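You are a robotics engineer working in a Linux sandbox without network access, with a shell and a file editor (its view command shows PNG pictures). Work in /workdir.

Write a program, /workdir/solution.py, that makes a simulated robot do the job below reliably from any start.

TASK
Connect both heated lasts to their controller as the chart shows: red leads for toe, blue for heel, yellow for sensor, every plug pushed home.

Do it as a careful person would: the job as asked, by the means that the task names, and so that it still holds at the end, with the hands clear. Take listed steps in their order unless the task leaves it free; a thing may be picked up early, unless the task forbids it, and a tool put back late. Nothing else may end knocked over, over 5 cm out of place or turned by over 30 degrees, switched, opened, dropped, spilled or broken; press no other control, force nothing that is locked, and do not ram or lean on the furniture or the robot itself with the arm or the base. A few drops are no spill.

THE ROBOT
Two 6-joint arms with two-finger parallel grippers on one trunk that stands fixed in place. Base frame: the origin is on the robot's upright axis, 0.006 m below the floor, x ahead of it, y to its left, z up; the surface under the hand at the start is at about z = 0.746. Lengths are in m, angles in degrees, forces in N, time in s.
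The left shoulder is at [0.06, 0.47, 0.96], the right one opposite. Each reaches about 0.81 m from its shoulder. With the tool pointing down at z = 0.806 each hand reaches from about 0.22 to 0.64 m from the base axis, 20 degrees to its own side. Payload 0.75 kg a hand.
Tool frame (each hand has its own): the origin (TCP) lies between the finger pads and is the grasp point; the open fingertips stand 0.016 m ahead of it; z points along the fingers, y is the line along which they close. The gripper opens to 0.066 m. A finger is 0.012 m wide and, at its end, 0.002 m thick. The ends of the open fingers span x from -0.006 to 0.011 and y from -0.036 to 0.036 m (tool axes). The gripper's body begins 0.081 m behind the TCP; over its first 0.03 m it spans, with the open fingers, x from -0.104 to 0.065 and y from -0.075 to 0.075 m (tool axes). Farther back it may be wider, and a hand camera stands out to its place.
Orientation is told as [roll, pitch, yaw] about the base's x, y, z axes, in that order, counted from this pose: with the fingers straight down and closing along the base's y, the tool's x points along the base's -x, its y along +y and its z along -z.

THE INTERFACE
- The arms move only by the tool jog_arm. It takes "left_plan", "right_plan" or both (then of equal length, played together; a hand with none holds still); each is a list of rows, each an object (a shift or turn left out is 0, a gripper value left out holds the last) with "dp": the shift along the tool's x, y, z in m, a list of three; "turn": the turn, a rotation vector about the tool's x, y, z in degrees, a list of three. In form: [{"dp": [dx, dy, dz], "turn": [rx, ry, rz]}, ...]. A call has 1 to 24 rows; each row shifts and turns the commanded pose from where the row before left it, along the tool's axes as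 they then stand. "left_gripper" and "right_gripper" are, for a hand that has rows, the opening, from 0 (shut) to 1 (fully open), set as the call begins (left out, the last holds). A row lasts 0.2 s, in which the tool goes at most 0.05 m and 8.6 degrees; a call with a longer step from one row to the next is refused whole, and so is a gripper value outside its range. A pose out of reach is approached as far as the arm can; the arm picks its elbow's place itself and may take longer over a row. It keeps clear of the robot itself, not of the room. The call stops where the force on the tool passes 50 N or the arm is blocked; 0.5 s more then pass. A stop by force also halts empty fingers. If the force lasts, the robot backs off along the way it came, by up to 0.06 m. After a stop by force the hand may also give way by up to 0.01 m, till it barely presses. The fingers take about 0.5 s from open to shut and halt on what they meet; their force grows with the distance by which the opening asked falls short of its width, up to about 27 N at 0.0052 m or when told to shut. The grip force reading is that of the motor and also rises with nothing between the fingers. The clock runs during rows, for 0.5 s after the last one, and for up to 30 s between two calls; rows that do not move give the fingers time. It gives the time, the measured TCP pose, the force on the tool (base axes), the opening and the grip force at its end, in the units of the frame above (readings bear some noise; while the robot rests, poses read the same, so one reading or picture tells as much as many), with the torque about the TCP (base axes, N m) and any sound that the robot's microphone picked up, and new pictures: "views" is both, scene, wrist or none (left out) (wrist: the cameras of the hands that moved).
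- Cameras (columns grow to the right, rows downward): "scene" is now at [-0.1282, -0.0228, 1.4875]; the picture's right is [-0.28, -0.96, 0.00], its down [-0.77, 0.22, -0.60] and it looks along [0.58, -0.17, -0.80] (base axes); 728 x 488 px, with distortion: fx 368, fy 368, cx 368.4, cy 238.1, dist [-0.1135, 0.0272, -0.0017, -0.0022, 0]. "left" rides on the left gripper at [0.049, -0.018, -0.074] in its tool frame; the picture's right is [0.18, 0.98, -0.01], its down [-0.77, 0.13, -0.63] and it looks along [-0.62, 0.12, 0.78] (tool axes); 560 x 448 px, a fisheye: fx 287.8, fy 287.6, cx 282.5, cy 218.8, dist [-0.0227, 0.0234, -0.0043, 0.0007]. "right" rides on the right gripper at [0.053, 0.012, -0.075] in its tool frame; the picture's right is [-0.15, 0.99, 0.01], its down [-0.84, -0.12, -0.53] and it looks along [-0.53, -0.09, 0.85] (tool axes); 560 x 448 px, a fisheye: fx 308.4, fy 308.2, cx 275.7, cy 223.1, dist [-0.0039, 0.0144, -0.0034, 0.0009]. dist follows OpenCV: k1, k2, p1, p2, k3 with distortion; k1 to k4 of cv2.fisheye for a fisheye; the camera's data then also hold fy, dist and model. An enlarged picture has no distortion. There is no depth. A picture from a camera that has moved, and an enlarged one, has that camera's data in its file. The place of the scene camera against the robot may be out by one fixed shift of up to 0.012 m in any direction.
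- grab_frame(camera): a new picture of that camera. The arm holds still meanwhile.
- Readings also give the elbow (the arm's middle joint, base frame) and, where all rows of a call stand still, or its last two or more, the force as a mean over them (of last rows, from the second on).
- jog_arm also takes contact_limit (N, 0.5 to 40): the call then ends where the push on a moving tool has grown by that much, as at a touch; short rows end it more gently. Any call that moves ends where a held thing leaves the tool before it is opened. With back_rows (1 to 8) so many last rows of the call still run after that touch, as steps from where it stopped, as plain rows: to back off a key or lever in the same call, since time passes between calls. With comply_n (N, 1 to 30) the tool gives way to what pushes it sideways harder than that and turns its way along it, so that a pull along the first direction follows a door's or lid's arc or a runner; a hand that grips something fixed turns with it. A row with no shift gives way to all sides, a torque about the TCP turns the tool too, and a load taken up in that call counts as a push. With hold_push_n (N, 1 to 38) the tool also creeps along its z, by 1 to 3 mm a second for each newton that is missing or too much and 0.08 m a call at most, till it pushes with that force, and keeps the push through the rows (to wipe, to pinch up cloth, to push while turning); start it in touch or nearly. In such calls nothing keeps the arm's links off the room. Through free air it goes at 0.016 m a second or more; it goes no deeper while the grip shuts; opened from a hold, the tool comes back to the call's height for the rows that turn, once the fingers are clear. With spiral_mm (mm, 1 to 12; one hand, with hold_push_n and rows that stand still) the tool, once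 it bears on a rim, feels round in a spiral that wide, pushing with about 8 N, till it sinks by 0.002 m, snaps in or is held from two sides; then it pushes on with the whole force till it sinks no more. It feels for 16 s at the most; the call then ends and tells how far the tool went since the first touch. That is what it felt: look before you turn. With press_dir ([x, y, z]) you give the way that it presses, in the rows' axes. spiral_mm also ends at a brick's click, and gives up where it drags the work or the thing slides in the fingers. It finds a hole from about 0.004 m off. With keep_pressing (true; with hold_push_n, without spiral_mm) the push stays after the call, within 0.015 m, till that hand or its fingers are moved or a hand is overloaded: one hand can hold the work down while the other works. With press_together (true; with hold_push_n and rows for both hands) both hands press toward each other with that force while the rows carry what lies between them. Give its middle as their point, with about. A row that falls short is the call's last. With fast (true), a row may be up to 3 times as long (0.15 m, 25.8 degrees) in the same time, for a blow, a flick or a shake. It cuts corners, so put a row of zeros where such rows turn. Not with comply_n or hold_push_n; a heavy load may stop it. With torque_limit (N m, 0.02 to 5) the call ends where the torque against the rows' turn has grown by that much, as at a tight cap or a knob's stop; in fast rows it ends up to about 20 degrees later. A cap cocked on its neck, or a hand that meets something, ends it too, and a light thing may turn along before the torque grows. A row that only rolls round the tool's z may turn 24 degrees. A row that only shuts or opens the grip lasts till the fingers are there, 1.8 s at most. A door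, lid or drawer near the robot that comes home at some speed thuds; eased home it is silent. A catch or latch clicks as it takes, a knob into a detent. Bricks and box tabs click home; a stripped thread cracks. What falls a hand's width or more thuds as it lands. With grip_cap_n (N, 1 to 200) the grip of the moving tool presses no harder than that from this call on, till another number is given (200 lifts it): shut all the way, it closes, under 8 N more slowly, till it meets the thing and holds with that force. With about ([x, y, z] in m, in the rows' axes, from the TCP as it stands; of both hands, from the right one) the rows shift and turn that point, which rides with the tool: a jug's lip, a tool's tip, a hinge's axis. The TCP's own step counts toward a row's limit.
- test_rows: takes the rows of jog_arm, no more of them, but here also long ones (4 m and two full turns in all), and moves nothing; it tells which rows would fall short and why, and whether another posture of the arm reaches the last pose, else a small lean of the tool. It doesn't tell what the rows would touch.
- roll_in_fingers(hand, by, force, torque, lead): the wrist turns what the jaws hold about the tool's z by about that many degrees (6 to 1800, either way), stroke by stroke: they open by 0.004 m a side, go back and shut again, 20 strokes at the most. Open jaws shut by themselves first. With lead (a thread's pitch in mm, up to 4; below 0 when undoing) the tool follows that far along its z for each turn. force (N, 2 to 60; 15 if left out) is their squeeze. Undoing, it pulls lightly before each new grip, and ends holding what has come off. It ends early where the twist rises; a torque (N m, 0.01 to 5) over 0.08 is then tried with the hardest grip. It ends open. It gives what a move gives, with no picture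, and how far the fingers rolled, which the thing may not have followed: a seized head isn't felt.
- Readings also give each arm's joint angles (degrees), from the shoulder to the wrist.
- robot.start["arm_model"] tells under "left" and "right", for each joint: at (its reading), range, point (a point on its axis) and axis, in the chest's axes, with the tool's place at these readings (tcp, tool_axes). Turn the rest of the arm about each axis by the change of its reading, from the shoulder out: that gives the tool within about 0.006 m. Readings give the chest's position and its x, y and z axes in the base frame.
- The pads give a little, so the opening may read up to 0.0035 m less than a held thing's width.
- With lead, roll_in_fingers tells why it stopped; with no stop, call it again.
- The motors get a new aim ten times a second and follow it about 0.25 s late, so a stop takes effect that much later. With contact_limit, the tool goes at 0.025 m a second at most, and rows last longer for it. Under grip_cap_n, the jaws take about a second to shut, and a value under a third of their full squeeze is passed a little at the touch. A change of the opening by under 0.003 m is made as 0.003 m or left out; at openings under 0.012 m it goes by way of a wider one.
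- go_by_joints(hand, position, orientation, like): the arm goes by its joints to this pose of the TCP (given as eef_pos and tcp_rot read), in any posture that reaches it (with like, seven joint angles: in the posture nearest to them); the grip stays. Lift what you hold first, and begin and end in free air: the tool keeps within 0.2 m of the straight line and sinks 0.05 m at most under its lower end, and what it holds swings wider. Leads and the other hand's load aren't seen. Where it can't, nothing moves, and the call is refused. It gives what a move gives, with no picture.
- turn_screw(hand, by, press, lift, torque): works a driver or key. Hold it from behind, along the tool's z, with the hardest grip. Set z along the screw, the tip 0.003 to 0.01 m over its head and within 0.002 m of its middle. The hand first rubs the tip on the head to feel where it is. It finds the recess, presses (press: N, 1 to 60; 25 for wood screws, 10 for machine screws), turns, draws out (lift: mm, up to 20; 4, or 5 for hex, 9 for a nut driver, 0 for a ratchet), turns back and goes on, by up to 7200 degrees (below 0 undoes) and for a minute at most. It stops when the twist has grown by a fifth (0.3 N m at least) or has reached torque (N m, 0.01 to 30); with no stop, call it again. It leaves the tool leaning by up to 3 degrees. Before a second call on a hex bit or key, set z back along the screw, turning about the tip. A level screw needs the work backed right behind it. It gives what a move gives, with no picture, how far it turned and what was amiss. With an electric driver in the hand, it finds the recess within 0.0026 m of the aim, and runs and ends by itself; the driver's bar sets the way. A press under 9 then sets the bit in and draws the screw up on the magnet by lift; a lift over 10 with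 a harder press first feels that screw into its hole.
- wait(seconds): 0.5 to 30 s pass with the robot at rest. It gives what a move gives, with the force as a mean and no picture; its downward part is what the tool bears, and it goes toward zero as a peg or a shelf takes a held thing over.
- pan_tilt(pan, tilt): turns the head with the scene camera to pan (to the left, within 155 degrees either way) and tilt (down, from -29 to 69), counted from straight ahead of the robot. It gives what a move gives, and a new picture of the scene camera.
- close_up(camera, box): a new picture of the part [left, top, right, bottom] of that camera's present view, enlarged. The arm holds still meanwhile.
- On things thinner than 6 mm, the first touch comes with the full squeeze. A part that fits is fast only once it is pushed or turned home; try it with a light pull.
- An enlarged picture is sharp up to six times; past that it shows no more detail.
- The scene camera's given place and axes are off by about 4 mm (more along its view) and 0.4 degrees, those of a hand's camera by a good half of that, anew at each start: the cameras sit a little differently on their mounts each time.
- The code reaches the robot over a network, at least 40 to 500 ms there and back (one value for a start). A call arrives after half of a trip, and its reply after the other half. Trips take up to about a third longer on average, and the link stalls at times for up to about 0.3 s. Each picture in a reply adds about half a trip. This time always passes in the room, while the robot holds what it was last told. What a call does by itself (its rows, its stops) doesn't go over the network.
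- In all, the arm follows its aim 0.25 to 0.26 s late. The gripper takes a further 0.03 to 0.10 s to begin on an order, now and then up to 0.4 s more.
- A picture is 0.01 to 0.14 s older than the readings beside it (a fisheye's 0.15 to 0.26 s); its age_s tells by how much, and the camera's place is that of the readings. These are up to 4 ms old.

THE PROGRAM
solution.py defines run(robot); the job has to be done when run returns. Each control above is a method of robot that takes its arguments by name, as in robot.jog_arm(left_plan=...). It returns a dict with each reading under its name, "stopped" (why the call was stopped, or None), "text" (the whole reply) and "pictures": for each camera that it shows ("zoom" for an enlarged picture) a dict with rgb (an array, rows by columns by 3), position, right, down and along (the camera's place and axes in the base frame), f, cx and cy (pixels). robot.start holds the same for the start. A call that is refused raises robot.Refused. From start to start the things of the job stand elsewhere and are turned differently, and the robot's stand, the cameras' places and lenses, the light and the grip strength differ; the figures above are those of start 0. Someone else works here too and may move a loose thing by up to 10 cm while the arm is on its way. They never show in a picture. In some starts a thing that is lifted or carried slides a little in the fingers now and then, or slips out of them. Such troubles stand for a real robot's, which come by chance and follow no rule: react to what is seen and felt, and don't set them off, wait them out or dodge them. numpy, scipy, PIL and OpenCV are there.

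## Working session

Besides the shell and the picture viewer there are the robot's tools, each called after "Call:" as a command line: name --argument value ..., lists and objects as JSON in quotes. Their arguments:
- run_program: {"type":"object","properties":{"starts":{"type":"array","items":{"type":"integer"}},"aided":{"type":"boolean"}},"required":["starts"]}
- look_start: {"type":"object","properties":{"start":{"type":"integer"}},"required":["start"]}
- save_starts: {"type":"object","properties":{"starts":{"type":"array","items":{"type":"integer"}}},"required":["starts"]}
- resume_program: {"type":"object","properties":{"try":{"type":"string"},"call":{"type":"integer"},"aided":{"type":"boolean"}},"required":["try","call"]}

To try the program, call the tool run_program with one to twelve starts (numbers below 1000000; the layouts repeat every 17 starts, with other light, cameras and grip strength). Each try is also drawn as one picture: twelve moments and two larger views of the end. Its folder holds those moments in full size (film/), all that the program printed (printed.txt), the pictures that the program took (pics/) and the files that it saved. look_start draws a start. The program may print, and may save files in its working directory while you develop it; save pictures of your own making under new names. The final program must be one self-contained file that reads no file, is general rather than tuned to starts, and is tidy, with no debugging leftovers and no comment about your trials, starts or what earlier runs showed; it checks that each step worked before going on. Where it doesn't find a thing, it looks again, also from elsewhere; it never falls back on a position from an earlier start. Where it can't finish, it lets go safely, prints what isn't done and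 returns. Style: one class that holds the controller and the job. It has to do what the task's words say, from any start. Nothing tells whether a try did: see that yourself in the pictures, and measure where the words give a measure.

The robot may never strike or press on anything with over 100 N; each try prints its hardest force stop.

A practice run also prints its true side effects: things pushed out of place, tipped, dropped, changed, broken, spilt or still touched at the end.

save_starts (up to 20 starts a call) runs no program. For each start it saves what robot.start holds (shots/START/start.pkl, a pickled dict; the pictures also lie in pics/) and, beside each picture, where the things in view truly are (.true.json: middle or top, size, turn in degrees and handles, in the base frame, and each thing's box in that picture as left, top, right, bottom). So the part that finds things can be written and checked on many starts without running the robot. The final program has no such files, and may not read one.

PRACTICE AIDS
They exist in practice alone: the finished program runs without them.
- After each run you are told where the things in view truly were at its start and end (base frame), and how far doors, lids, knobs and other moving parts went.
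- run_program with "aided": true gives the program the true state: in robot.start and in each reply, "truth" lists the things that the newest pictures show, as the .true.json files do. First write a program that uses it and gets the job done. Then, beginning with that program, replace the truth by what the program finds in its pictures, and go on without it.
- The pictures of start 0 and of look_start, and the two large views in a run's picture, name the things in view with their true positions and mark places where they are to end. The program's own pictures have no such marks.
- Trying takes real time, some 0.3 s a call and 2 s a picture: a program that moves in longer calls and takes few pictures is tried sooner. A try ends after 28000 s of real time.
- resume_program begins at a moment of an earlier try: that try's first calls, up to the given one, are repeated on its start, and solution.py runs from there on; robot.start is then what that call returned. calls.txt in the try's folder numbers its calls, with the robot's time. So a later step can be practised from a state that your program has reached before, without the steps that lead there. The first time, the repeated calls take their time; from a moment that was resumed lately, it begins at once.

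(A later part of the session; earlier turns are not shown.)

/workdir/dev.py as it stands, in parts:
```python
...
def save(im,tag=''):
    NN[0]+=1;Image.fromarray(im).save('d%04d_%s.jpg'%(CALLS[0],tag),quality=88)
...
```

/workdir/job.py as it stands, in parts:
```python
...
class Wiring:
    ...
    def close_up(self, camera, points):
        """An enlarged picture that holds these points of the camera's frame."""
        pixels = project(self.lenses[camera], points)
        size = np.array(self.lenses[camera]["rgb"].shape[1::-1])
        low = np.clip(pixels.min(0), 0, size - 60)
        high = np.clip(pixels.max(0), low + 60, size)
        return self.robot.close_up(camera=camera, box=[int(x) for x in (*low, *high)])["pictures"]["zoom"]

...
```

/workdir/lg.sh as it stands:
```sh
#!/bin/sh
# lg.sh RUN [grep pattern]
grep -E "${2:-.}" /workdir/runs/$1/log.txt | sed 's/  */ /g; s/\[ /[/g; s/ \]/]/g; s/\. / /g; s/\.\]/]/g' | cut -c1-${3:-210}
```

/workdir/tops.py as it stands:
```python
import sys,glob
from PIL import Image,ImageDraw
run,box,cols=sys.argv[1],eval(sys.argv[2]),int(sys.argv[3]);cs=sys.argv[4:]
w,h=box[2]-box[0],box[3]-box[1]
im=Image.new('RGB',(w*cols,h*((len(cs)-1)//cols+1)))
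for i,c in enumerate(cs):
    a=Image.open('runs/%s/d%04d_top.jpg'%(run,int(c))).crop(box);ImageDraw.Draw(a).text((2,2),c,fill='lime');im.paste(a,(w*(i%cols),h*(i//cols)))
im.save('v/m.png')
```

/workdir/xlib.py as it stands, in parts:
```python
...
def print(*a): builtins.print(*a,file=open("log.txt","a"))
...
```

Call:
run_program --starts '[207,208,209,210,211,213,214,216,219,224,226,228]'

```text
start 207: the program ran to its end; ended at 947 s after 441 calls; force stops 0; side effects: none; picture: runs/027_start207/film.png
truly, at the start (base frame, m): red lead middle [0.357, 0.098, 0.749]; red plug middle [0.402, 0.252, 0.752], turned -177.0 degrees; red plug middle [0.331, -0.067, 0.752], turned 4.0 degrees; blue lead middle [0.213, 0.146, 0.748]; blue plug middle [0.206, 0.316, 0.752], turned -93.0 degrees; blue plug middle [0.256, -0.02, 0.752], turned -116.0 degrees; yellow lead middle [0.384, 0.169, 0.749]; yellow plug middle [0.301, 0.32, 0.752], turned -148.0 degrees; yellow plug middle [0.392, 0.003, 0.752], turned -30.0 degrees; red lead middle [0.476, -0.361, 0.748]; red plug middle [0.48, -0.192, 0.752], turned -111.0 degrees; red plug middle [0.533, -0.517, 0.752], turned -94.0 degrees; blue lead middle [0.402, -0.254, 0.748]; blue plug middle [0.434, -0.098, 0.752], turned -89.0 degrees; blue plug middle [0.467, -0.406, 0.752], turned -81.0 degrees; yellow lead middle [0.383, -0.348, 0.748]
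truly, at the end (base frame, m): red lead middle [0.36, 0.145, 0.77]; red plug middle [0.42, 0.254, 0.787], turned 45.0 degrees; red plug middle [0.45, 0.06, 0.787], turned -180.0 degrees; blue lead middle [0.362, 0.102, 0.773]; blue plug middle [0.427, 0.209, 0.787], turned 68.0 degrees; blue plug middle [0.456, 0.015, 0.787], turned -143.0 degrees; yellow lead middle [0.372, 0.062, 0.768]; yellow plug middle [0.435, 0.165, 0.787], turned -5.0 degrees; yellow plug middle [0.465, -0.029, 0.787], turned -123.0 degrees; red lead middle [0.406, -0.176, 0.767]; red plug middle [0.469, -0.074, 0.787], turned 4.0 degrees; red plug middle [0.497, -0.269, 0.787], turned -108.0 degrees; blue lead middle [0.412, -0.224, 0.768]; blue plug middle [0.475, -0.119, 0.787], turned -21.0 degrees; blue plug middle [0.504, -0.314, 0.787], turned -82.0 degrees; yellow lead middle [0.419, -0.269, 0.767]
All twelve plugs are home.

start 208: the program ran to its end; ended at 1645 s after 789 calls; force stops 0; side effects: none; picture: runs/027_start208/film.png
truly, at the start (base frame, m): red lead middle [0.36, 0.078, 0.734]; red plug middle [0.458, 0.2, 0.738], turned -104.0 degrees; red plug middle [0.375, -0.081, 0.738], turned -121.0 degrees; blue lead middle [0.478, 0.101, 0.734]; blue plug middle [0.544, 0.261, 0.738], turned -135.0 degrees; blue plug middle [0.437, -0.068, 0.738], turned -109.0 degrees; yellow lead middle [0.588, 0.006, 0.734]; yellow plug middle [0.569, 0.152, 0.738], turned -80.0 degrees; yellow plug middle [0.515, -0.153, 0.738], turned -91.0 degrees; red lead middle [0.406, -0.396, 0.734]; red plug middle [0.519, -0.303, 0.738], turned -135.0 degrees; red plug middle [0.401, -0.557, 0.738], turned -105.0 degrees; blue lead middle [0.355, -0.355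, 0.736]; blue plug middle [0.486, -0.253, 0.738], turned -171.0 degrees; blue plug middle [0.3, -0.509, 0.738], turned -135.0 degrees; yellow lead middle [0.353, -0.409, 0.734]
truly, at the end (base frame, m): red lead middle [0.527, 0.035, 0.762]; red plug middle [0.627, 0.111, 0.776], turned -32.0 degrees; red plug middle [0.591, -0.075, 0.775], turned -107.0 degrees; blue lead middle [0.518, -0.013, 0.758]; blue plug middle [0.617, 0.064, 0.775], turned -37.0 degrees; blue plug middle [0.582, -0.122, 0.776], turned -177.0 degrees; yellow lead middle [0.509, -0.062, 0.76]; yellow plug middle [0.611, 0.016, 0.776], turned 80.0 degrees; yellow plug middle [0.574, -0.169, 0.776], turned 120.0 degrees; red lead middle [0.464, -0.295, 0.759]; red plug middle [0.563, -0.216, 0.776], turned -34.0 degrees; red plug middle [0.527, -0.403, 0.776], turned 137.0 degrees; blue lead middle [0.456, -0.342, 0.758]; blue plug middle [0.554, -0.263, 0.776], turned 14.0 degrees; blue plug middle [0.518, -0.45, 0.776], turned 145.0 degrees; yellow lead middle [0.45, -0.384, 0.759]
Not done: the yellow plug for the left last is not in.

start 209: the program ran to its end; ended at 816 s after 423 calls; force stops 0; side effects: none; picture: runs/027_start209/film.png
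truly, at the start (base frame, m): red lead middle [0.438, 0.082, 0.741]; red plug middle [0.466, 0.252, 0.742], turned -163.0 degrees; red plug middle [0.443, -0.09, 0.742], turned -2.0 degrees; blue lead middle [0.399, 0.211, 0.74]; blue plug middle [0.261, 0.301, 0.742], turned -72.0 degrees; blue plug middle [0.482, 0.064, 0.742], turned -73.0 degrees; yellow lead middle [0.505, 0.081, 0.738]; yellow plug middle [0.493, 0.256, 0.742], turned -12.0 degrees; yellow plug middle [0.524, -0.084, 0.742], turned -141.0 degrees; red lead middle [0.536, -0.294, 0.738]; red plug middle [0.514, -0.122, 0.742], turned -67.0 degrees; red plug middle [0.571, -0.464, 0.742], turned 159.0 degrees; blue lead middle [0.411, -0.23, 0.738]; blue plug middle [0.341, -0.072, 0.742], turned -16.0 degrees; blue plug middle [0.505, -0.371, 0.742], turned -52.0 degrees; yellow lead middle [0.492, -0.299, 0.739]
truly, at the end (base frame, m): red lead middle [0.439, 0.104, 0.761]; red plug middle [0.495, 0.225, 0.777], turned 35.0 degrees; red plug middle [0.527, 0.032, 0.778], turned -8.0 degrees; blue lead middle [0.438, 0.073, 0.767]; blue plug middle [0.502, 0.18, 0.777], turned -74.0 degrees; blue plug middle [0.535, -0.011, 0.777], turned -79.0 degrees; yellow lead middle [0.453, 0.04, 0.767]; yellow plug middle [0.512, 0.137, 0.777], turned -80.0 degrees; yellow plug middle [0.544, -0.056, 0.777], turned -107.0 degrees; red lead middle [0.485, -0.211, 0.762]; red plug middle [0.55, -0.102, 0.777], turned 51.0 degrees; red plug middle [0.58, -0.295, 0.777], turned 157.0 degrees; blue lead middle [0.492, -0.254, 0.764]; blue plug middle [0.557, -0.146, 0.777], turned 43.0 degrees; blue plug middle [0.588, -0.34, 0.777], turned -81.0 degrees; yellow lead middle [0.501, -0.298, 0.76]
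All twelve plugs are home.

start 210: the program ran to its end; ended at 846 s after 397 calls; force stops 0; side effects: none; picture: runs/027_start210/film.png
truly, at the start (base frame, m): red lead middle [0.425, 0.154, 0.743]; red plug middle [0.376, 0.314, 0.744], turned -154.0 degrees; red plug middle [0.377, 0.018, 0.745], turned -145.0 degrees; blue lead middle [0.428, 0.153, 0.741]; blue plug middle [0.464, 0.321, 0.744], turned -77.0 degrees; blue plug middle [0.401, -0.018, 0.745], turned -107.0 degrees; yellow lead middle [0.485, 0.095, 0.741]; yellow plug middle [0.464, 0.268, 0.744], turned 127.0 degrees; yellow plug middle [0.473, -0.078, 0.744], turned -131.0 degrees; red lead middle [0.358, -0.235, 0.741]; red plug middle [0.414, -0.076, 0.744], turned -90.0 degrees; red plug middle [0.38, -0.399, 0.744], turned -100.0 degrees; blue lead middle [0.444, -0.33, 0.741]; blue plug middle [0.439, -0.159, 0.745], turned -58.0 degrees; blue plug middle [0.421, -0.502, 0.744], turned 176.0 degrees; yellow lead middle [0.328, -0.354, 0.741]
truly, at the end (base frame, m): red lead middle [0.456, 0.127, 0.771]; red plug middle [0.553, 0.21, 0.78], turned -100.0 degrees; red plug middle [0.519, 0.019, 0.78], turned -101.0 degrees; blue lead middle [0.449, 0.081, 0.765]; blue plug middle [0.545, 0.165, 0.78], turned -84.0 degrees; blue plug middle [0.51, -0.027, 0.78], turned 83.0 degrees; yellow lead middle [0.44, 0.036, 0.764]; yellow plug middle [0.539, 0.119, 0.78], turned 7.0 degrees; yellow plug middle [0.504, -0.072, 0.78], turned 164.0 degrees; red lead middle [0.397, -0.2, 0.76]; red plug middle [0.492, -0.118, 0.78], turned 15.0 degrees; red plug middle [0.458, -0.308, 0.78], turned 175.0 degrees; blue lead middle [0.391, -0.249, 0.758];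 blue plug middle [0.485, -0.163, 0.78], turned 0.0 degrees; blue plug middle [0.45, -0.354, 0.78], turned 120.0 degrees; yellow lead middle [0.379, -0.289, 0.767]
All twelve plugs are home.

start 211: the program ran to its end; ended at 1076 s after 459 calls; force stops 0; side effects: none; picture: runs/027_start211/film.png
truly, at the start (base frame, m): red lead middle [0.23, 0.239, 0.742]; red plug middle [0.248, 0.408, 0.746], turned -55.0 degrees; red plug middle [0.189, 0.072, 0.746], turned -142.0 degrees; blue lead middle [0.414, 0.363, 0.743]; blue plug middle [0.409, 0.523, 0.746], turned -15.0 degrees; blue plug middle [0.38, 0.197, 0.747], turned -111.0 degrees; yellow lead middle [0.399, 0.23, 0.742]; yellow plug middle [0.358, 0.4, 0.746], turned -8.0 degrees; yellow plug middle [0.399, 0.056, 0.746], turned -108.0 degrees; red lead middle [0.372, -0.07, 0.743]; red plug middle [0.331, 0.098, 0.746], turned -112.0 degrees; red plug middle [0.413, -0.231, 0.746], turned -98.0 degrees; blue lead middle [0.308, -0.072, 0.742]; blue plug middle [0.265, 0.097, 0.746], turned -57.0 degrees; blue plug middle [0.354, -0.24, 0.746], turned -94.0 degrees; yellow lead middle [0.297, -0.185, 0.742]
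truly, at the end (base frame, m): red lead middle [0.358, 0.286, 0.764]; red plug middle [0.43, 0.385, 0.78], turned 20.0 degrees; red plug middle [0.44, 0.186, 0.78], turned -152.0 degrees; blue lead middle [0.363, 0.237, 0.761]; blue plug middle [0.433, 0.34, 0.781], turned 138.0 degrees; blue plug middle [0.442, 0.142, 0.781], turned -106.0 degrees; yellow lead middle [0.359, 0.193, 0.764]; yellow plug middle [0.435, 0.295, 0.781], turned 54.0 degrees; yellow plug middle [0.445, 0.098, 0.781], turned -30.0 degrees; red lead middle [0.371, -0.051, 0.762]; red plug middle [0.445, 0.053, 0.781], turned -67.0 degrees; red plug middle [0.452, -0.145, 0.78], turned 179.0 degrees; blue lead middle [0.37, -0.093, 0.767]; blue plug middle [0.447, 0.009, 0.781], turned 172.0 degrees; blue plug middle [0.454, -0.189, 0.78], turned 153.0 degrees; yellow lead middle [0.372, -0.138, 0.77]
All twelve plugs are home.

start 213: the program ran to its end; ended at 792 s after 422 calls; force stops 0; side effects: none; picture: runs/027_start213/film.png
truly, at the start (base frame, m): red lead middle [0.36, 0.228, 0.754]; red plug middle [0.399, 0.39, 0.756], turned 164.0 degrees; red plug middle [0.343, 0.06, 0.756], turned -15.0 degrees; blue lead middle [0.517, 0.16, 0.751]; blue plug middle [0.514, 0.332, 0.754], turned -50.0 degrees; blue plug middle [0.517, -0.014, 0.754], turned -113.0 degrees; yellow lead middle [0.354, 0.179, 0.752]; yellow plug middle [0.347, 0.354, 0.755], turned -73.0 degrees; yellow plug middle [0.344, 0.003, 0.754], turned -141.0 degrees; red lead middle [0.359, -0.261, 0.752]; red plug middle [0.381, -0.092, 0.755], turned -77.0 degrees; red plug middle [0.328, -0.432, 0.754], turned -18.0 degrees; blue lead middle [0.383, -0.211, 0.757]; blue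 plug middle [0.471, -0.102, 0.755], turned -159.0 degrees; blue plug middle [0.44, -0.34, 0.755], turned -44.0 degrees; yellow lead middle [0.365, -0.3, 0.753]
truly, at the end (base frame, m): red lead middle [0.451, 0.166, 0.776]; red plug middle [0.537, 0.255, 0.789], turned 2.0 degrees; red plug middle [0.525, 0.058, 0.789], turned 142.0 degrees; blue lead middle [0.449, 0.12, 0.774]; blue plug middle [0.534, 0.211, 0.789], turned 57.0 degrees; blue plug middle [0.521, 0.014, 0.789], turned 157.0 degrees; yellow lead middle [0.444, 0.073, 0.776]; yellow plug middle [0.533, 0.166, 0.789], turned -32.0 degrees; yellow plug middle [0.52, -0.031, 0.789], turned 89.0 degrees; red lead middle [0.43, -0.167, 0.774]; red plug middle [0.515, -0.076, 0.789], turned 0.0 degrees; red plug middle [0.501, -0.272, 0.79], turned 22.0 degrees; blue lead middle [0.427, -0.215, 0.773]; blue plug middle [0.513, -0.12, 0.789], turned 38.0 degrees; blue plug middle [0.498, -0.316, 0.79], turned 43.0 degrees; yellow lead middle [0.422, -0.258, 0.775]
All twelve plugs are home.

start 214: the program ran to its end; ended at 958 s after 463 calls; force stops 0; side effects: none; picture: runs/027_start214/film.png
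truly, at the start (base frame, m): red lead middle [0.31, 0.189, 0.748]; red plug middle [0.249, 0.352, 0.752], turned -49.0 degrees; red plug middle [0.388, 0.033, 0.752], turned -82.0 degrees; blue lead middle [0.325, 0.294, 0.748]; blue plug middle [0.327, 0.466, 0.752], turned -89.0 degrees; blue plug middle [0.367, 0.128, 0.752], turned -90.0 degrees; yellow lead middle [0.425, 0.301, 0.749]; yellow plug middle [0.397, 0.468, 0.752], turned 64.0 degrees; yellow plug middle [0.499, 0.148, 0.752], turned -99.0 degrees; red lead middle [0.496, -0.216, 0.75]; red plug middle [0.521, -0.045, 0.752], turned 57.0 degrees; red plug middle [0.515, -0.389, 0.752], turned -76.0 degrees; blue lead middle [0.495, -0.208, 0.749]; blue plug middle [0.47, -0.043, 0.752], turned -68.0 degrees; blue plug middle [0.558, -0.351, 0.752], turned -37.0 degrees; yellow lead middle [0.311, -0.244, 0.748]
truly, at the end (base frame, m): red lead middle [0.434, 0.231, 0.784]; red plug middle [0.483, 0.336, 0.789], turned 118.0 degrees; red plug middle [0.506, 0.146, 0.789], turned 108.0 degrees; blue lead middle [0.418, 0.186, 0.775]; blue plug middle [0.489, 0.289, 0.788], turned 36.0 degrees; blue plug middle [0.513, 0.1, 0.789], turned -102.0 degrees; yellow lead middle [0.426, 0.146, 0.774]; yellow plug middle [0.497, 0.242, 0.789], turned 33.0 degrees; yellow plug middle [0.521, 0.053, 0.789], turned -109.0 degrees; red lead middle [0.456, -0.106, 0.771]; red plug middle [0.524, 0.005, 0.789], turned -81.0 degrees; red plug middle [0.547, -0.184, 0.789], turned -115.0 degrees; blue lead middle [0.465, -0.154, 0.77]; blue plug middle [0.53, -0.042, 0.789], turned 21.0 degrees; blue plug middle [0.553, -0.232, 0.789], turned -63.0 degrees; yellow lead middle [0.465, -0.197, 0.776]
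All twelve plugs are home.

start 216: the program ran to its end; ended at 816 s after 389 calls; force stops 0; side effects: none; picture: runs/027_start216/film.png
truly, at the start (base frame, m): red lead middle [0.303, 0.152, 0.732]; red plug middle [0.389, 0.289, 0.738], turned -114.0 degrees; red plug middle [0.31, -0.006, 0.738], turned -100.0 degrees; blue lead middle [0.494, 0.137, 0.736]; blue plug middle [0.604, 0.269, 0.738], turned -175.0 degrees; blue plug middle [0.421, -0.017, 0.738], turned 3.0 degrees; yellow lead middle [0.516, 0.183, 0.734]; yellow plug middle [0.56, 0.351, 0.738], turned -151.0 degrees; yellow plug middle [0.501, 0.012, 0.738], turned -81.0 degrees; red lead middle [0.365, -0.292, 0.734]; red plug middle [0.422, -0.128, 0.738], turned -92.0 degrees; red plug middle [0.298, -0.449, 0.738], turned -132.0 degrees; blue lead middle [0.334, -0.215, 0.734]; blue plug middle [0.403, -0.055, 0.738], turned -54.0 degrees; blue plug middle [0.282, -0.381, 0.738], turned -122.0 degrees; yellow lead middle [0.443, -0.336, 0.734]
truly, at the end (base frame, m): red lead middle [0.502, 0.138, 0.761]; red plug middle [0.602, 0.206, 0.774], turned -25.0 degrees; red plug middle [0.554, 0.018, 0.774], turned 126.0 degrees; blue lead middle [0.49, 0.087, 0.755]; blue plug middle [0.591, 0.161, 0.774], turned 12.0 degrees; blue plug middle [0.543, -0.027, 0.774], turned 81.0 degrees; yellow lead middle [0.478, 0.043, 0.756]; yellow plug middle [0.582, 0.116, 0.774], turned -42.0 degrees; yellow plug middle [0.533, -0.072, 0.774], turned 76.0 degrees; red lead middle [0.416, -0.192, 0.761]; red plug middle [0.52, -0.116, 0.774], turned 4.0 degrees; red plug middle [0.471, -0.304, 0.774], turned 54.0 degrees; blue lead middle [0.405, -0.234, 0.763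]; blue plug middle [0.508, -0.161, 0.774], turned 35.0 degrees; blue plug middle [0.46, -0.349, 0.774], turned 131.0 degrees; yellow lead middle [0.393, -0.281, 0.759]
All twelve plugs are home.

start 219: the program ran to its end; ended at 928 s after 434 calls; force stops 0; side effects: none; picture: runs/027_start219/film.png
truly, at the start (base frame, m): red lead middle [0.229, 0.039, 0.753]; red plug middle [0.192, 0.201, 0.757], turned -88.0 degrees; red plug middle [0.322, -0.098, 0.757], turned -53.0 degrees; blue lead middle [0.448, 0.165, 0.753]; blue plug middle [0.36, 0.312, 0.757], turned -39.0 degrees; blue plug middle [0.469, -0.002, 0.757], turned -90.0 degrees; yellow lead middle [0.414, -0.009, 0.753]; yellow plug middle [0.408, 0.167, 0.757], turned -20.0 degrees; yellow plug middle [0.476, -0.165, 0.757], turned -81.0 degrees; red lead middle [0.415, -0.295, 0.753]; red plug middle [0.353, -0.131, 0.757], turned -79.0 degrees; red plug middle [0.474, -0.457, 0.757], turned -69.0 degrees; blue lead middle [0.53, -0.36, 0.753]; blue plug middle [0.451, -0.208, 0.757], turned -42.0 degrees; blue plug middle [0.563, -0.531, 0.757], turned -92.0 degrees; yellow lead middle [0.359, -0.376, 0.753]
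truly, at the end (base frame, m): red lead middle [0.393, 0.081, 0.782]; red plug middle [0.45, 0.193, 0.794], turned 81.0 degrees; red plug middle [0.499, 0.009, 0.794], turned -98.0 degrees; blue lead middle [0.408, 0.048, 0.783]; blue plug middle [0.462, 0.146, 0.794], turned 46.0 degrees; blue plug middle [0.51, -0.037, 0.794], turned -146.0 degrees; yellow lead middle [0.421, -0.011, 0.775]; yellow plug middle [0.477, 0.101, 0.794], turned 56.0 degrees; yellow plug middle [0.525, -0.083, 0.794], turned 179.0 degrees; red lead middle [0.48, -0.24, 0.777]; red plug middle [0.535, -0.13, 0.794], turned 45.0 degrees; red plug middle [0.583, -0.314, 0.794], turned -76.0 degrees; blue lead middle [0.493, -0.289, 0.774]; blue plug middle [0.547, -0.176, 0.794], turned 6.0 degrees; blue plug middle [0.595, -0.36, 0.794], turned 106.0 degrees; yellow lead middle [0.504, -0.335, 0.778]
All twelve plugs are home.

start 224: the program ran to its end; ended at 1220 s after 571 calls; force stops 0; side effects: none; picture: runs/027_start224/film.png
truly, at the start (base frame, m): red lead middle [0.358, 0.099, 0.749]; red plug middle [0.403, 0.254, 0.752], turned -179.0 degrees; red plug middle [0.331, -0.067, 0.752], turned -1.0 degrees; blue lead middle [0.218, 0.144, 0.748]; blue plug middle [0.208, 0.315, 0.752], turned -92.0 degrees; blue plug middle [0.258, -0.023, 0.752], turned -109.0 degrees; yellow lead middle [0.375, 0.169, 0.749]; yellow plug middle [0.298, 0.326, 0.752], turned -156.0 degrees; yellow plug middle [0.396, 0.0, 0.752], turned -28.0 degrees; red lead middle [0.481, -0.36, 0.748]; red plug middle [0.479, -0.188, 0.752], turned -101.0 degrees; red plug middle [0.533, -0.519, 0.752], turned -98.0 degrees; blue lead middle [0.408, -0.259, 0.748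]; blue plug middle [0.431, -0.096, 0.752], turned -78.0 degrees; blue plug middle [0.471, -0.412, 0.752], turned -87.0 degrees; yellow lead middle [0.384, -0.348, 0.748]
truly, at the end (base frame, m): red lead middle [0.36, 0.144, 0.77]; red plug middle [0.421, 0.254, 0.786], turned 22.0 degrees; red plug middle [0.449, 0.06, 0.787], turned 179.0 degrees; blue lead middle [0.362, 0.103, 0.773]; blue plug middle [0.427, 0.209, 0.787], turned -57.0 degrees; blue plug middle [0.456, 0.015, 0.787], turned 121.0 degrees; yellow lead middle [0.372, 0.061, 0.769]; yellow plug middle [0.436, 0.165, 0.787], turned -47.0 degrees; yellow plug middle [0.465, -0.029, 0.787], turned -82.0 degrees; red lead middle [0.409, -0.187, 0.772]; red plug middle [0.469, -0.075, 0.787], turned -70.0 degrees; red plug middle [0.495, -0.268, 0.787], turned 101.0 degrees; blue lead middle [0.419, -0.234, 0.771]; blue plug middle [0.476, -0.119, 0.787], turned -82.0 degrees; blue plug middle [0.503, -0.313, 0.786], turned 141.0 degrees; yellow lead middle [0.418, -0.269, 0.777]
All twelve plugs are home.

start 226: the program ran to its end; ended at 1090 s after 432 calls; force stops 3, the hardest at 71 N; side effects: wj left sensor lead is still touched; picture: runs/027_start226/film.png
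truly, at the start (base frame, m): red lead middle [0.439, 0.081, 0.74]; red plug middle [0.466, 0.251, 0.742], turned -165.0 degrees; red plug middle [0.441, -0.092, 0.742], turned -4.0 degrees; blue lead middle [0.395, 0.211, 0.74]; blue plug middle [0.257, 0.303, 0.742], turned -82.0 degrees; blue plug middle [0.482, 0.066, 0.742], turned -72.0 degrees; yellow lead middle [0.506, 0.079, 0.738]; yellow plug middle [0.494, 0.254, 0.742], turned -12.0 degrees; yellow plug middle [0.523, -0.088, 0.742], turned -136.0 degrees; red lead middle [0.538, -0.295, 0.738]; red plug middle [0.522, -0.121, 0.742], turned -71.0 degrees; red plug middle [0.571, -0.465, 0.742], turned -106.0 degrees; blue lead middle [0.407, -0.224, 0.738]; blue plug middle [0.341, -0.063, 0.742], turned -20.0 degrees; blue plug middle [0.5, -0.367, 0.742], turned -76.0 degrees; yellow lead middle [0.497, -0.289, 0.739]
truly, at the end (base frame, m): red lead middle [0.43, 0.115, 0.765]; red plug middle [0.495, 0.225, 0.777], turned 42.0 degrees; red plug middle [0.527, 0.033, 0.777], turned 154.0 degrees; blue lead middle [0.449, 0.079, 0.762]; blue plug middle [0.503, 0.181, 0.777], turned -81.0 degrees; blue plug middle [0.535, -0.012, 0.777], turned 99.0 degrees; yellow lead middle [0.419, -0.102, 0.825]; yellow plug middle [0.296, -0.094, 0.755], turned -68.0 degrees; yellow plug middle [0.544, -0.057, 0.778], turned 71.0 degrees; red lead middle [0.485, -0.211, 0.766]; red plug middle [0.55, -0.102, 0.778], turned 161.0 degrees; red plug middle [0.581, -0.295, 0.777], turned -114.0 degrees; blue lead middle [0.407, -0.224, 0.738]; blue plug middle [0.341, -0.063, 0.742], turned -16.0 degrees; blue plug middle [0.5, -0.367, 0.742], turned -42.0 degrees; yellow lead middle [0.5, -0.3, 0.762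]
Stopped: the right hand could not be drawn clear.
Not done: the yellow plug for the left last is not in.
Not done: the blue plug for the controller's right side is not in.
Not done: the blue plug for the right last is not in.

start 228: the program ran to its end; ended at 1167 s after 483 calls; force stops 0; side effects: none; picture: runs/027_start228/film.png
truly, at the start (base frame, m): red lead middle [0.226, 0.24, 0.742]; red plug middle [0.245, 0.409, 0.746], turned -65.0 degrees; red plug middle [0.187, 0.072, 0.746], turned -140.0 degrees; blue lead middle [0.415, 0.373, 0.743]; blue plug middle [0.404, 0.532, 0.746], turned -17.0 degrees; blue plug middle [0.388, 0.206, 0.746], turned -107.0 degrees; yellow lead middle [0.396, 0.233, 0.742]; yellow plug middle [0.356, 0.403, 0.746], turned -20.0 degrees; yellow plug middle [0.396, 0.058, 0.746], turned -114.0 degrees; red lead middle [0.373, -0.067, 0.743]; red plug middle [0.332, 0.1, 0.746], turned -93.0 degrees; red plug middle [0.413, -0.229, 0.746], turned -98.0 degrees; blue lead middle [0.308, -0.072, 0.742]; blue plug middle [0.265, 0.097, 0.746], turned -58.0 degrees; blue plug middle [0.354, -0.24, 0.746], turned -93.0 degrees; yellow lead middle [0.286, -0.191, 0.742]
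truly, at the end (base frame, m): red lead middle [0.357, 0.281, 0.764]; red plug middle [0.43, 0.385, 0.78], turned 40.0 degrees; red plug middle [0.44, 0.187, 0.78], turned -144.0 degrees; blue lead middle [0.362, 0.236, 0.761]; blue plug middle [0.432, 0.34, 0.781], turned 52.0 degrees; blue plug middle [0.441, 0.142, 0.781], turned 156.0 degrees; yellow lead middle [0.36, 0.193, 0.763]; yellow plug middle [0.435, 0.296, 0.781], turned 28.0 degrees; yellow plug middle [0.445, 0.098, 0.78], turned 151.0 degrees; red lead middle [0.371, -0.051, 0.763]; red plug middle [0.445, 0.053, 0.781], turned -28.0 degrees; red plug middle [0.452, -0.145, 0.781], turned 106.0 degrees; blue lead middle [0.371, -0.094, 0.767]; blue plug middle [0.447, 0.009, 0.781], turned -10.0 degrees; blue plug middle [0.455, -0.189, 0.781], turned 135.0 degrees; yellow lead middle [0.372, -0.138, 0.769]
All twelve plugs are home.
```

```bash
cd /workdir; ./lg.sh 027_start208 "SURVEY True|STEP|SETBACK|END|Error|PUSH|pop" 170 | tail -62
```

```text
 172 STEP right blue 4 cost 1.0 at [-170.6 68.8 -34.3] [0 0 -66.6] grasp [-20 0 -0] z11 
 192 PUSH True [-1 0.9 0.5] 6:[2.5 1 0.8] 11:[8.3 0.9 0.8] end [8.3 0.5 1.1]
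 199 STEP right yellow 5 cost 3.7 at [-75.8 31.3 -34.3] [-0 -0 -107.4] grasp [-15 -12 180] z13 SHIFT-shift [-160 31.3 -34.3] [0 0 -80.8]
 216 STEP right yellow 5 cost 0.5 at [-160.9 27.1 -34.3] [0 0 -82.3] grasp [-25 0 -0] z11 
 235 PUSH True [2 0.8 0.5] 6:[6.6 1.1 0.5] 11:[11.2 1.2 0.7] end [11.2 0.6 0.9]
 242 STEP left yellow 2 cost 6.2 at [-101.2 303.7 -34.3] [0 0 91.6] grasp [15 0 -0] z11 SHIFT-shift [-160 223.7 -34.3] [0 0 64.7]
 259 STEP left yellow 2 cost 3.0 at [-163 226.3 -34.3] [0 0 75.5] grasp [-15 -12 0] z13 SHIFT-shift [-160 266.3 -34.3] [0 0 41.6]
 277 STEP left yellow 2 cost 2.7 at [-163.2 269 -34.3] [0 0 80.4] grasp [-15 0 -0] z11 SHIFT-shift [-160 269 -34.3] [0 0 45.6]
 294 STEP right yellow 2 cost 4.3 at [-164.3 270.8 -34.3] [0 0 81] grasp [-44 0 -0] z10 
 314 PUSH False [-2 3.5 -1.1] 6:[0.1 2.5 -1.2] end [-0.1 2.3 -1.4]
 331 SETBACK stopped in row 1 (right hand): the arm was blocked; the commanded pose is now the measured one
 341 STEP right yellow 2 cost 7.3 at [-79.9 195.1 -34.3] [0 0 32.7] grasp [-42 0 -0] z8 SHIFT-drag [-200 195.1 -34.3] [0 0 9.5]
 346 SETBACK the fingers did not close on the cable
 366 SURVEY True home [1, 4, 5, 6, 7, 9, 10] ['r##', 'roo', 'b##', 'b##', 'yoo', 'y#?'] t=810
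 366 STEP right yellow 2 cost 7.4 at [-120.4 92.2 -34.3] [0 0 113.1] grasp [-15 0 -0] z9 SHIFT-drag [-125 12.2 -34.3] [0 0 65.1]
 371 SETBACK the fingers did not close on the cable
 390 SURVEY True home [1, 4, 5, 6, 7, 9, 10] ['r##', 'roo', 'b##', 'b##', 'yoo', 'y#?'] t=864
 390 STEP left red 0 cost 0.2 at [-196.7 364.2 -34.3] [0 0 35.2] grasp [-40 0 -0] z10 
 409 PUSH True [1.2 -0.3 0.8] 6:[3.8 -0.2 0.9] 11:[7.2 0.1 0.6] end [7.1 0.2 0.8]
 416 STEP right red 3 cost 3.7 at [-230 70.6 -34.3] [-0 -0 -108.8] grasp [-20 -10 -0] z13 
 438 PUSH True [1.7 0.8 0.4] 6:[3.6 0.9 0.3] 11:[8.5 0.7 0.6] end [8.6 0.3 0.6]
 446 STEP right yellow 8 cost 0.1 at [-192.8 -77.6 -34.3] [0 0 91.3] grasp [-35 0 -0] z11 
 468 PUSH True [0.3 0.8 -0.8] 6:[4.7 0.9 0.1] 11:[8.1 1.1 -0.1] 15:[10.8 1.3 0.1] 19:[13.3 1.3 -0.2] end [13.2 0.6 0.1]
 475 STEP right yellow 11 cost 0.7 at [-177.1 -385.5 -34.3] [-0 -0 -94.7] grasp [-40 0 -0] z10 
 498 PUSH True [3 0.1 0.6] 6:[6.6 0.2 0.5] 11:[10.2 0.1 0.9] 15:[13 -0.1 1.2] 19:[14.7 -0 0.8] end [14.4 -0 1.1]
 505 STEP right yellow 2 cost 7.5 at [-114.2 76.4 -34.3] [0 0 118.9] grasp [-15 0 -0] z9 SHIFT-drag [-125 -3.6 -34.3] [0 0 66.6]
 509 SETBACK the fingers did not close on the cable
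 528 SURVEY True home [0, 1, 3, 4, 5, 6, 7, 8, 9, 10, 11] ['r##', 'r##', 'b##', 'b##', 'y##', 'y#?'] t=1181
 528 STEP right yellow 2 cost 10.4 at [-114.4 75.9 -34.3] [0 0 117.2] grasp [-15 0 -0] z9 SHIFT-drag [-125 -4.1 -34.3] [0 0 66.8]
 532 SETBACK the fingers did not close on the cable
 551 SURVEY True home [0, 1, 3, 4, 5, 6, 7, 8, 9, 10, 11] ['r##', 'r##', 'b##', 'b##', 'y##', 'y#?'] t=1228
 551 STEP right yellow 2 cost 10.5 at [-121.2 93.3 -34.3] [0 0 108.7] grasp [-15 0 -0] z9 SHIFT-drag [-125 13.3 -34.3] [0 0 65.1]
 556 SETBACK the fingers did not close on the cable
 575 SURVEY True home [0, 1, 3, 4, 5, 6, 7, 8, 9, 10, 11] ['r##', 'r##', 'b##', 'b##', 'y##', 'y#?'] t=1278
 575 STEP right yellow 2 cost 11.0 at [-81.2 193.8 -34.3] [0 0 36.5] grasp [-42 0 -0] z8 SHIFT-drag [-200 193.8 -34.3] [0 0 10]
 580 SETBACK the fingers did not close on the cable
 600 SURVEY True home [0, 1, 3, 4, 5, 6, 7, 8, 9, 10, 11] ['r##', 'r##', 'b##', 'b##', 'y##', 'y#?'] t=1331
 600 STEP right yellow 2 cost 9.0 at [-63.7 204 -34.3] [0 0 30] grasp [-42 0 -0] z8 SHIFT-drag [-200 164 -34.3] [0 0 19.3]
 605 SETBACK the fingers did not close on the cable
 625 SURVEY True home [0, 1, 3, 4, 5, 6, 7, 8, 9, 10, 11] ['r##', 'r##', 'b##', 'b##', 'y##', 'y#?'] t=1377
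 625 STEP right yellow 2 cost 11.8 at [-64.1 203.1 -34.3] [0 0 29.8] grasp [-42 0 -0] z8 SHIFT-drag [-200 163.1 -34.3] [0 0 19.3]
 630 SETBACK the fingers did not close on the cable
 650 SURVEY True home [0, 1, 3, 4, 5, 6, 7, 8, 9, 10, 11] ['r##', 'r##', 'b##', 'b##', 'y##', 'y#?'] t=1416
 650 STEP right yellow 2 cost 13.3 at [-122.4 91.8 -34.3] [0 0 109.3] grasp [-15 0 -0] z9 SHIFT-drag [-125 11.8 -34.3] [0 0 65.1]
 655 SETBACK the fingers did not close on the cable
 674 SURVEY True home [0, 1, 3, 4, 5, 6, 7, 8, 9, 10, 11] ['r##', 'r##', 'b##', 'b##', 'y##', 'y#?'] t=1456
 674 STEP right yellow 2 cost 12.1 at [-125.5 115.6 -34.3] [0 0 88.7] grasp [15 0 180] z9 SHIFT-drag [-125 -4.4 -34.3] [0 0 66.6]
 677 SETBACK the cable is not where it was
 695 SURVEY True home [0, 1, 3, 4, 5, 6, 7, 8, 9, 10, 11] ['r##', 'r##', 'b##', 'b##', 'y##', 'y#?'] t=1488
 695 STEP right yellow 2 cost 13.4 at [-116.6 76.9 -34.3] [0 0 111.8] grasp [-15 0 -0] z9 SHIFT-drag [-125 -3.1 -34.3] [0 0 66.5]
 699 SETBACK the fingers did not close on the cable
 718 SURVEY True home [0, 1, 3, 4, 5, 6, 7, 8, 9, 10, 11] ['r##', 'r##', 'b##', 'b##', 'y##', 'y#?'] t=1523
 718 STEP right yellow 2 cost 14.2 at [-80.5 193.1 -34.3] [0 0 35.5] grasp [-42 0 -0] z8 SHIFT-drag [-200 193.1 -34.3] [0 0 9.8]
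 723 SETBACK the fingers did not close on the cable
 743 SURVEY True home [0, 1, 3, 4, 5, 6, 7, 8, 9, 10, 11] ['r##', 'r##', 'b##', 'b##', 'y##', 'y#?'] t=1569
 743 STEP right yellow 2 cost 14.7 at [-65.8 201.4 -34.3] [0 0 29] grasp [-42 0 -0] z8 SHIFT-drag [-200 161.4 -34.3] [0 0 19.5]
 748 SETBACK the fingers did not close on the cable
 768 SURVEY True home [0, 1, 3, 4, 5, 6, 7, 8, 9, 10, 11] ['r##', 'r##', 'b##', 'b##', 'y##', 'y#?'] t=1611
 768 STEP right yellow 2 cost 13.3 at [-127 108.6 -34.3] [0 0 90.8] grasp [15 0 180] z9 SHIFT-drag [-125 -11.4 -34.3] [0 0 67.7]
 771 SETBACK the cable is not where it was
 789 SURVEY True home [0, 1, 3, 4, 5, 6, 7, 8, 9, 10, 11] ['r##', 'r##', 'b##', 'b##', 'y##', 'y#?'] t=1645
 789 END 11 missing [2] steps 30 t=1645
```

```bash
cd /workdir && ./lg.sh 027_start226 "STEP|SETBACK|END|Error|PUSH F|!! [a-z_]* [^N]|pop" 200 | tail -32
```

```text
 40 STEP right yellow 11 cost 2.3 at [-22.5 -354.6 -32.6] [0 0 -53.1] grasp [-40 10 0] z12 
 69 STEP right yellow 8 cost 0.2 at [-142.8 -54.7 -32.6] [0 0 77.3] grasp [-30 0 -0] z11 
 97 STEP left blue 1 cost 1.7 at [-238.9 421.6 -32.6] [0 0 153.5] grasp [-40 -10 -0] z12 
 130 STEP left blue 4 cost 4.6 at [-41.5 156.9 -32.6] [-0 -0 -95.6] grasp [-15 22 0] z15 SHIFT-shift [-160 36.9 -32.6] [0 0 -65]
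 148 STEP left blue 4 cost 1.3 at [-170.2 121.1 -32.6] [-0 -0 -143.8] grasp [-35 0 -0] z11 
 180 STEP left red 3 cost 0.9 at [-122.7 2.9 -32.6] [-0 -0 -95.7] grasp [-40 0 -0] z11 
 210 STEP right red 9 cost 2.8 at [-51.7 -382.8 -32.6] [0 0 -76.5] grasp [-30 10 -0] z13 
 236 STEP left red 0 cost 0.3 at [-109.2 367.2 -32.6] [0 0 65] grasp [-40 0 -0] z11 
 264 STEP right red 6 cost 0.3 at [-53.9 -26.2 -32.6] [0 0 21] grasp [-25 0 -0] z12 
 290 STEP right yellow 5 cost 3.8 at [-38.1 -3.4 -32.6] [0 0 -60.4] grasp [-30 22 -0] z15 SHIFT-shift [-125 -3.4 -32.6] [0 0 -73.5]
 307 STEP right yellow 5 cost 2.3 at [-128.6 -8.3 -32.6] [0 0 -69.4] grasp [-15 0 -0] z11 SHIFT-shift [-125 -8.3 -32.6] [0 0 -59]
 324 STEP right yellow 5 cost 0.2 at [-127.7 -12.5 -32.6] [0 0 -56.9] grasp [-35 0 -0] z11 
 351 STEP right yellow 2 cost 8.7 at [-99.7 124.6 -32.6] [0 0 92.1] grasp [-42 0 -0] z8 SHIFT-drag [-160 4.6 -32.6] [0 0 62.6]
 367 STEP left yellow 2 cost 4.6 at [-26.7 220.8 -32.6] [0 0 61.2] grasp [-30 -22 0] z15 SHIFT-shift [-160 260.8 -32.6] [0 0 52]
 384 STEP left yellow 2 cost 3.5 at [-129.3 274.6 -32.6] [0 0 96.6] grasp [15 0 -0] z11 SHIFT-shift [-200 234.6 -32.6] [0 0 81.8]
 401 STEP right yellow 2 cost 6.3 at [-114.9 98.3 -32.6] [0 0 63.3] grasp [-15 0 -0] z9 SHIFT-drag [-125 58.3 -32.6] [0 0 88.6]
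 416 STEP right yellow 2 cost 6.3 at [-100.4 106.7 -32.6] [0 0 48.5] grasp [-15 0 -0] z9 SHIFT-drag [-160 66.7 -32.6] [0 0 79.7]
 427 !! jog_arm stopped in row 8 (right hand): the force on the tool passed its limit at 71 N (the readings are from after the stop); the commanded pose is now the measured one ['stopped in row 8 (rig
 428 !! jog_arm stopped in row 1 (right hand): the held thing left the tool; the commanded pose is now the measured one ['stopped in row 1 (right hand): the held thing left the tool; the commanded pos
 430 !! jog_arm stopped in row 9 (right hand): the force on the tool passed its limit at 50 N (the readings are from after the stop); the commanded pose is now the measured one ['stopped in row 9 (rig
 432 !! jog_arm stopped in row 9 (right hand): the force on the tool passed its limit at 50 N (the readings are from after the stop); the commanded pose is now the measured one ['stopped in row 9 (rig
 432 END 9 missing [2, 7, 10] steps 17 t=1237
```

```bash
cd /workdir && ./lg.sh 027_start208 "." 190 | awk '$1>=303 && $1<=341' | tail -32; echo; ./lg.sh 027_start226 "." 150 | awk '$1>=401' ; python tops.py 027_start226 "(250,120,850,480)" 3 351 367 384 401 416
```

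```text
 303 held [0.79] [-0.2 0.2 0.7] [-0 -2.1 0.8] c0 0.0138 33.2
 305 mv [1 -0.5 1.3] [-6 -9 6]
 306 held [0.75, 0.77, 0.53, 0.68, 0.5, 0.39] [0 -0.2 -0.4] [0 1.7 -0.5] c-0 0.0138 33.4
 306 ring 0.44 [-1.4 -0.8 -2.1] plug [-55.4 5.8 7.6] [41.8 1.6 0.1]
 307 mv [1.2 -1.3 -1.5] [-1 -1 4]
 308 mv [-0.3 0.3 0.5] [-8 -10 5]
 309 held [0.83] [-0.2 0.1 0] [-0 -0.1 0.1] c0 0.0138 32.9
 309 ring 0.27 [-0 -0.2 0.5] plug [-41.5 0.4 0.2] [41.9 -0.6 -0]
 310 mv [0.8 0.8 1.5] [-3 -3 4]
 311 mv [0.7 0.4 0.7] [-9 -10 6]
 312 mv [-5.2 4.4 -1] [-16 -14 9]
 314 PUSH False [-2 3.5 -1.1] 6:[0.1 2.5 -1.2] end [-0.1 2.3 -1.4]
 315 mv [0.5 -0.8 -3.2] [11 11 -9]
 316 mv [0.6 -0.7 -2.7] [11 12 -8]
 317 held [0.85] [-0.1 -0.1 0.8] [0 -5 -0.8] c-0 0.0138 32.7
 317 ring 0.36 [-0.6 -0.3 -0.5] plug [-56.8 4.2 2.8] [41.4 -4.3 -2.5]
 318 mv [0.3 -1.9 -2.8] [3 5 -7]
 319 mv [1.4 -0.2 2.1] [-8 -10 6]
 320 held [0.84] [-0.2 0 -0] [-0 0.1 -0] c0 0.0138 32.9
 320 ring 0.31 [-0 0.3 0.5] plug [-39.8 -0.2 1.6] [42.2 0.1 -0]
 321 mv [0.2 0.7 1.8] [-8 -8 5]
 322 mv [-1.5 -0 0.5] [-8 -9 7]
 323 mv [-4 1.8 -1] [-15 -14 9]
 330 !! jog_arm None ['heard: snap']
 331 !! jog_arm stopped in row 1 (right hand): the arm was blocked; the commanded pose is now the measured one ['stopped in row 1 (right hand): the arm was blocked; the commanded pose is now
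 331 SETBACK stopped in row 1 (right hand): the arm was blocked; the commanded pose is now the measured one
 332 mv [17.9 -11.3 6.6] [24 18 -11]
 333 !! jog_arm stopped in row 4 (right hand): the held thing left the tool; the commanded pose is now the measured one ['stopped in row 4 (right hand): the held thing left the tool; the com
 335 mv [-0.3 -0.3 -3.3] [9 9 -6]
 337 mv [-0.1 -0.7 -0.9] [1 2 -4]
 341 SURVEY False home [1, 4, 5, 6, 7, 9, 10] ['r##', 'roo', 'b##', 'b##', 'yoo', 'y#?'] t=756
 341 STEP right yellow 2 cost 7.3 at [-79.9 195.1 -34.3] [0 0 32.7] grasp [-42 0 -0] z8 SHIFT-drag [-200 195.1 -34.3] [0 0 9.5]

 401 SURVEY False home [0, 1, 3, 4, 5, 6, 8, 9, 11] ['r##', 'r##', 'b##', 'boo', 'y##', 'y#o'] t=1102
 401 STEP right yellow 2 cost 6.3 at [-114.9 98.3 -32.6] [0 0 63.3] grasp [-15 0 -0] z9 SHIFT-drag [-125 58.3 -32.6] [0 0 88.6]
 403 mv [-1.6 0.3 -1.7] [-8 -10 3]
 405 mv [-1 -0.2 1] [-2 -1 5]
 406 grip 0.0034
 407 mv [-3 -1.4 -7.4] [3 2 -7]
 408 mv [-3.3 0 -1.4] [2 2 4]
 409 mv [-2.4 1.6 -1.6] [-10 -7 4]
 411 mv [-1.2 -0.8 -3.4] [11 10 -5]
 412 mv [-2.7 1.3 0.2] [1 1 -4]
 416 SURVEY True home [0, 1, 3, 4, 5, 6, 8, 9, 11] ['r##', 'r##', 'b##', 'boo', 'y##', 'y#o'] t=1163
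 416 STEP right yellow 2 cost 6.3 at [-100.4 106.7 -32.6] [0 0 48.5] grasp [-15 0 -0] z9 SHIFT-drag [-160 66.7 -32.6] [0 0 79.7]
 418 mv [0.7 -1.1 -0.1] [-10 -13 3]
 420 mv [-0.1 -1.5 -0.8] [2 1 3]
 421 grip 0.0023
 422 mv [-1.8 0.6 -5.8] [-0 1 -7]
 423 mv [1.6 -1 -1.6] [2 2 3]
 424 mv [1.5 -1.5 -1.6] [2 0 4]
 426 mv [0.7 -0.2 -3.4] [9 10 -5]
 427 !! jog_arm stopped in row 8 (right hand): the force on the tool passed its limit at 71 N (the readings are from after the stop); the commanded po
 428 !! jog_arm stopped in row 1 (right hand): the held thing left the tool; the commanded pose is now the measured one ['stopped in row 1 (right hand
 430 !! jog_arm stopped in row 9 (right hand): the force on the tool passed its limit at 50 N (the readings are from after the stop); the commanded po
 432 !! jog_arm stopped in row 9 (right hand): the force on the tool passed its limit at 50 N (the readings are from after the stop); the commanded po
 432 END 9 missing [2, 7, 10] steps 17 t=1237
```

View /workdir/v/m.png

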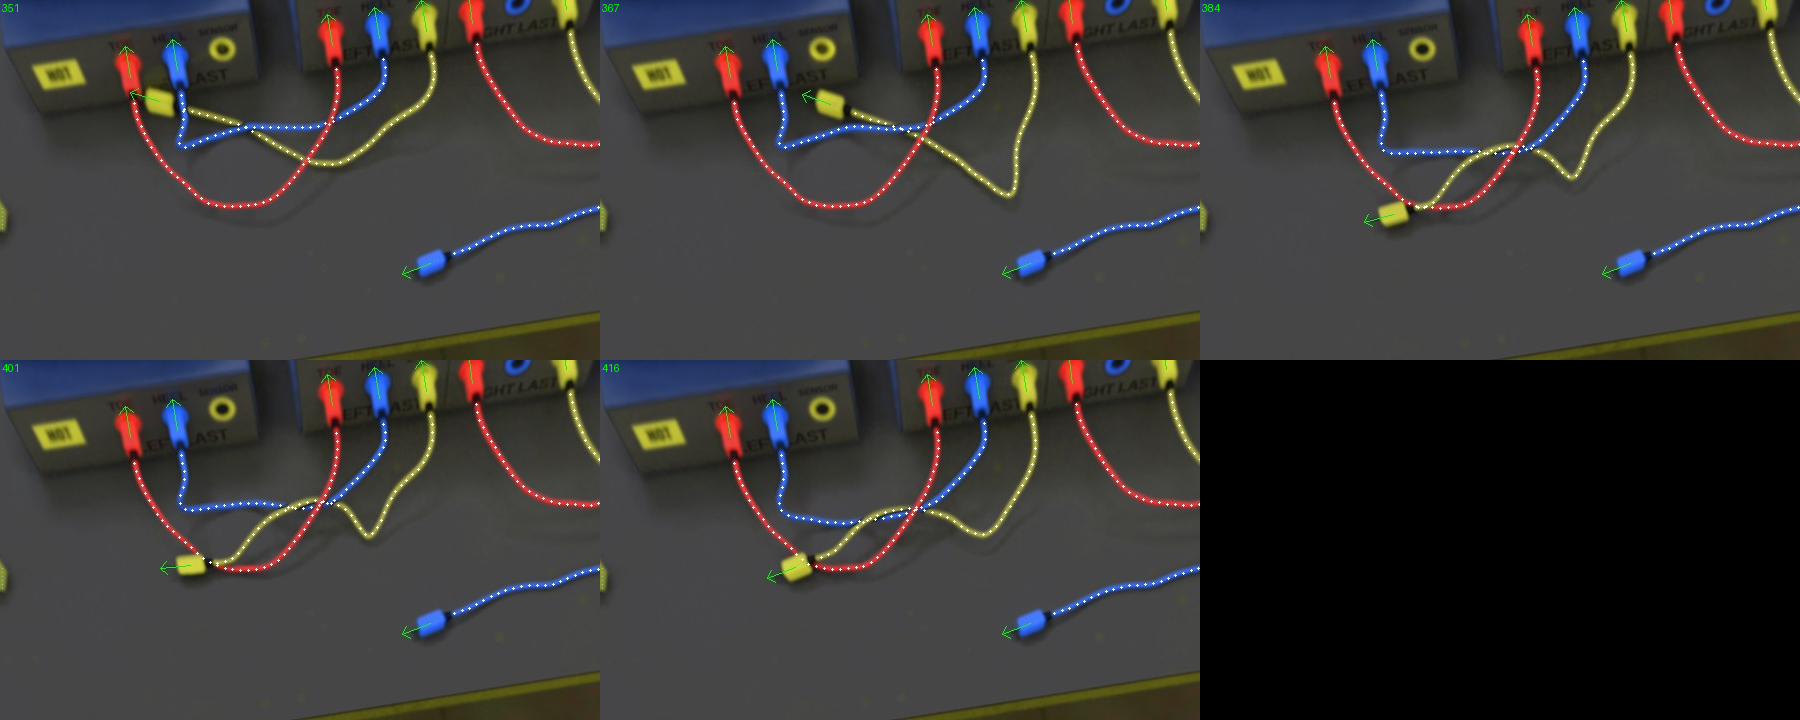

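```bash
cd /workdir && grep -h " grip " runs/02[0-7]_*/log.txt | awk '$3<0.008{print $3}' | sort | uniq -c | tr '\n' ';'; echo; grep " grip " runs/022_start105/log.txt | tail -2; cat > solution.py <<'E'
from PIL import Image
def run(robot):
    print(robot.start['right_opening'], robot.start['right_eef_pos'], robot.start['right_force'])
    p=robot.grab_frame(camera='right')['pictures']['right']
    Image.fromarray(p['rgb']).save('a.png')
    p=robot.close_up(camera='right',box=[150,60,400,300])['pictures']['zoom']
    Image.fromarray(p['rgb']).save('b.png')
    p=robot.close_up(camera='scene',box=[250,130,450,300])['pictures']['zoom']
    Image.fromarray(p['rgb']).save('c.png')
E
```

```text
     15 0.0;      1 0.0003;      2 0.0005;      1 0.0007;      2 0.0008;      1 0.0017;      1 0.0021;      1 0.0022;      1 0.0023;      1 0.0024;      3 0.0025;      4 0.0026;      5 0.0027;      1 0.0028;      6 0.0029;      6 0.003;      2 0.0031;      9 0.0032;      5 0.0033;      4 0.0034;      3 0.0035;      3 0.0036;      1 0.0044;      1 0.0066;
 433   grip 0.0
 460   grip 0.0032
```

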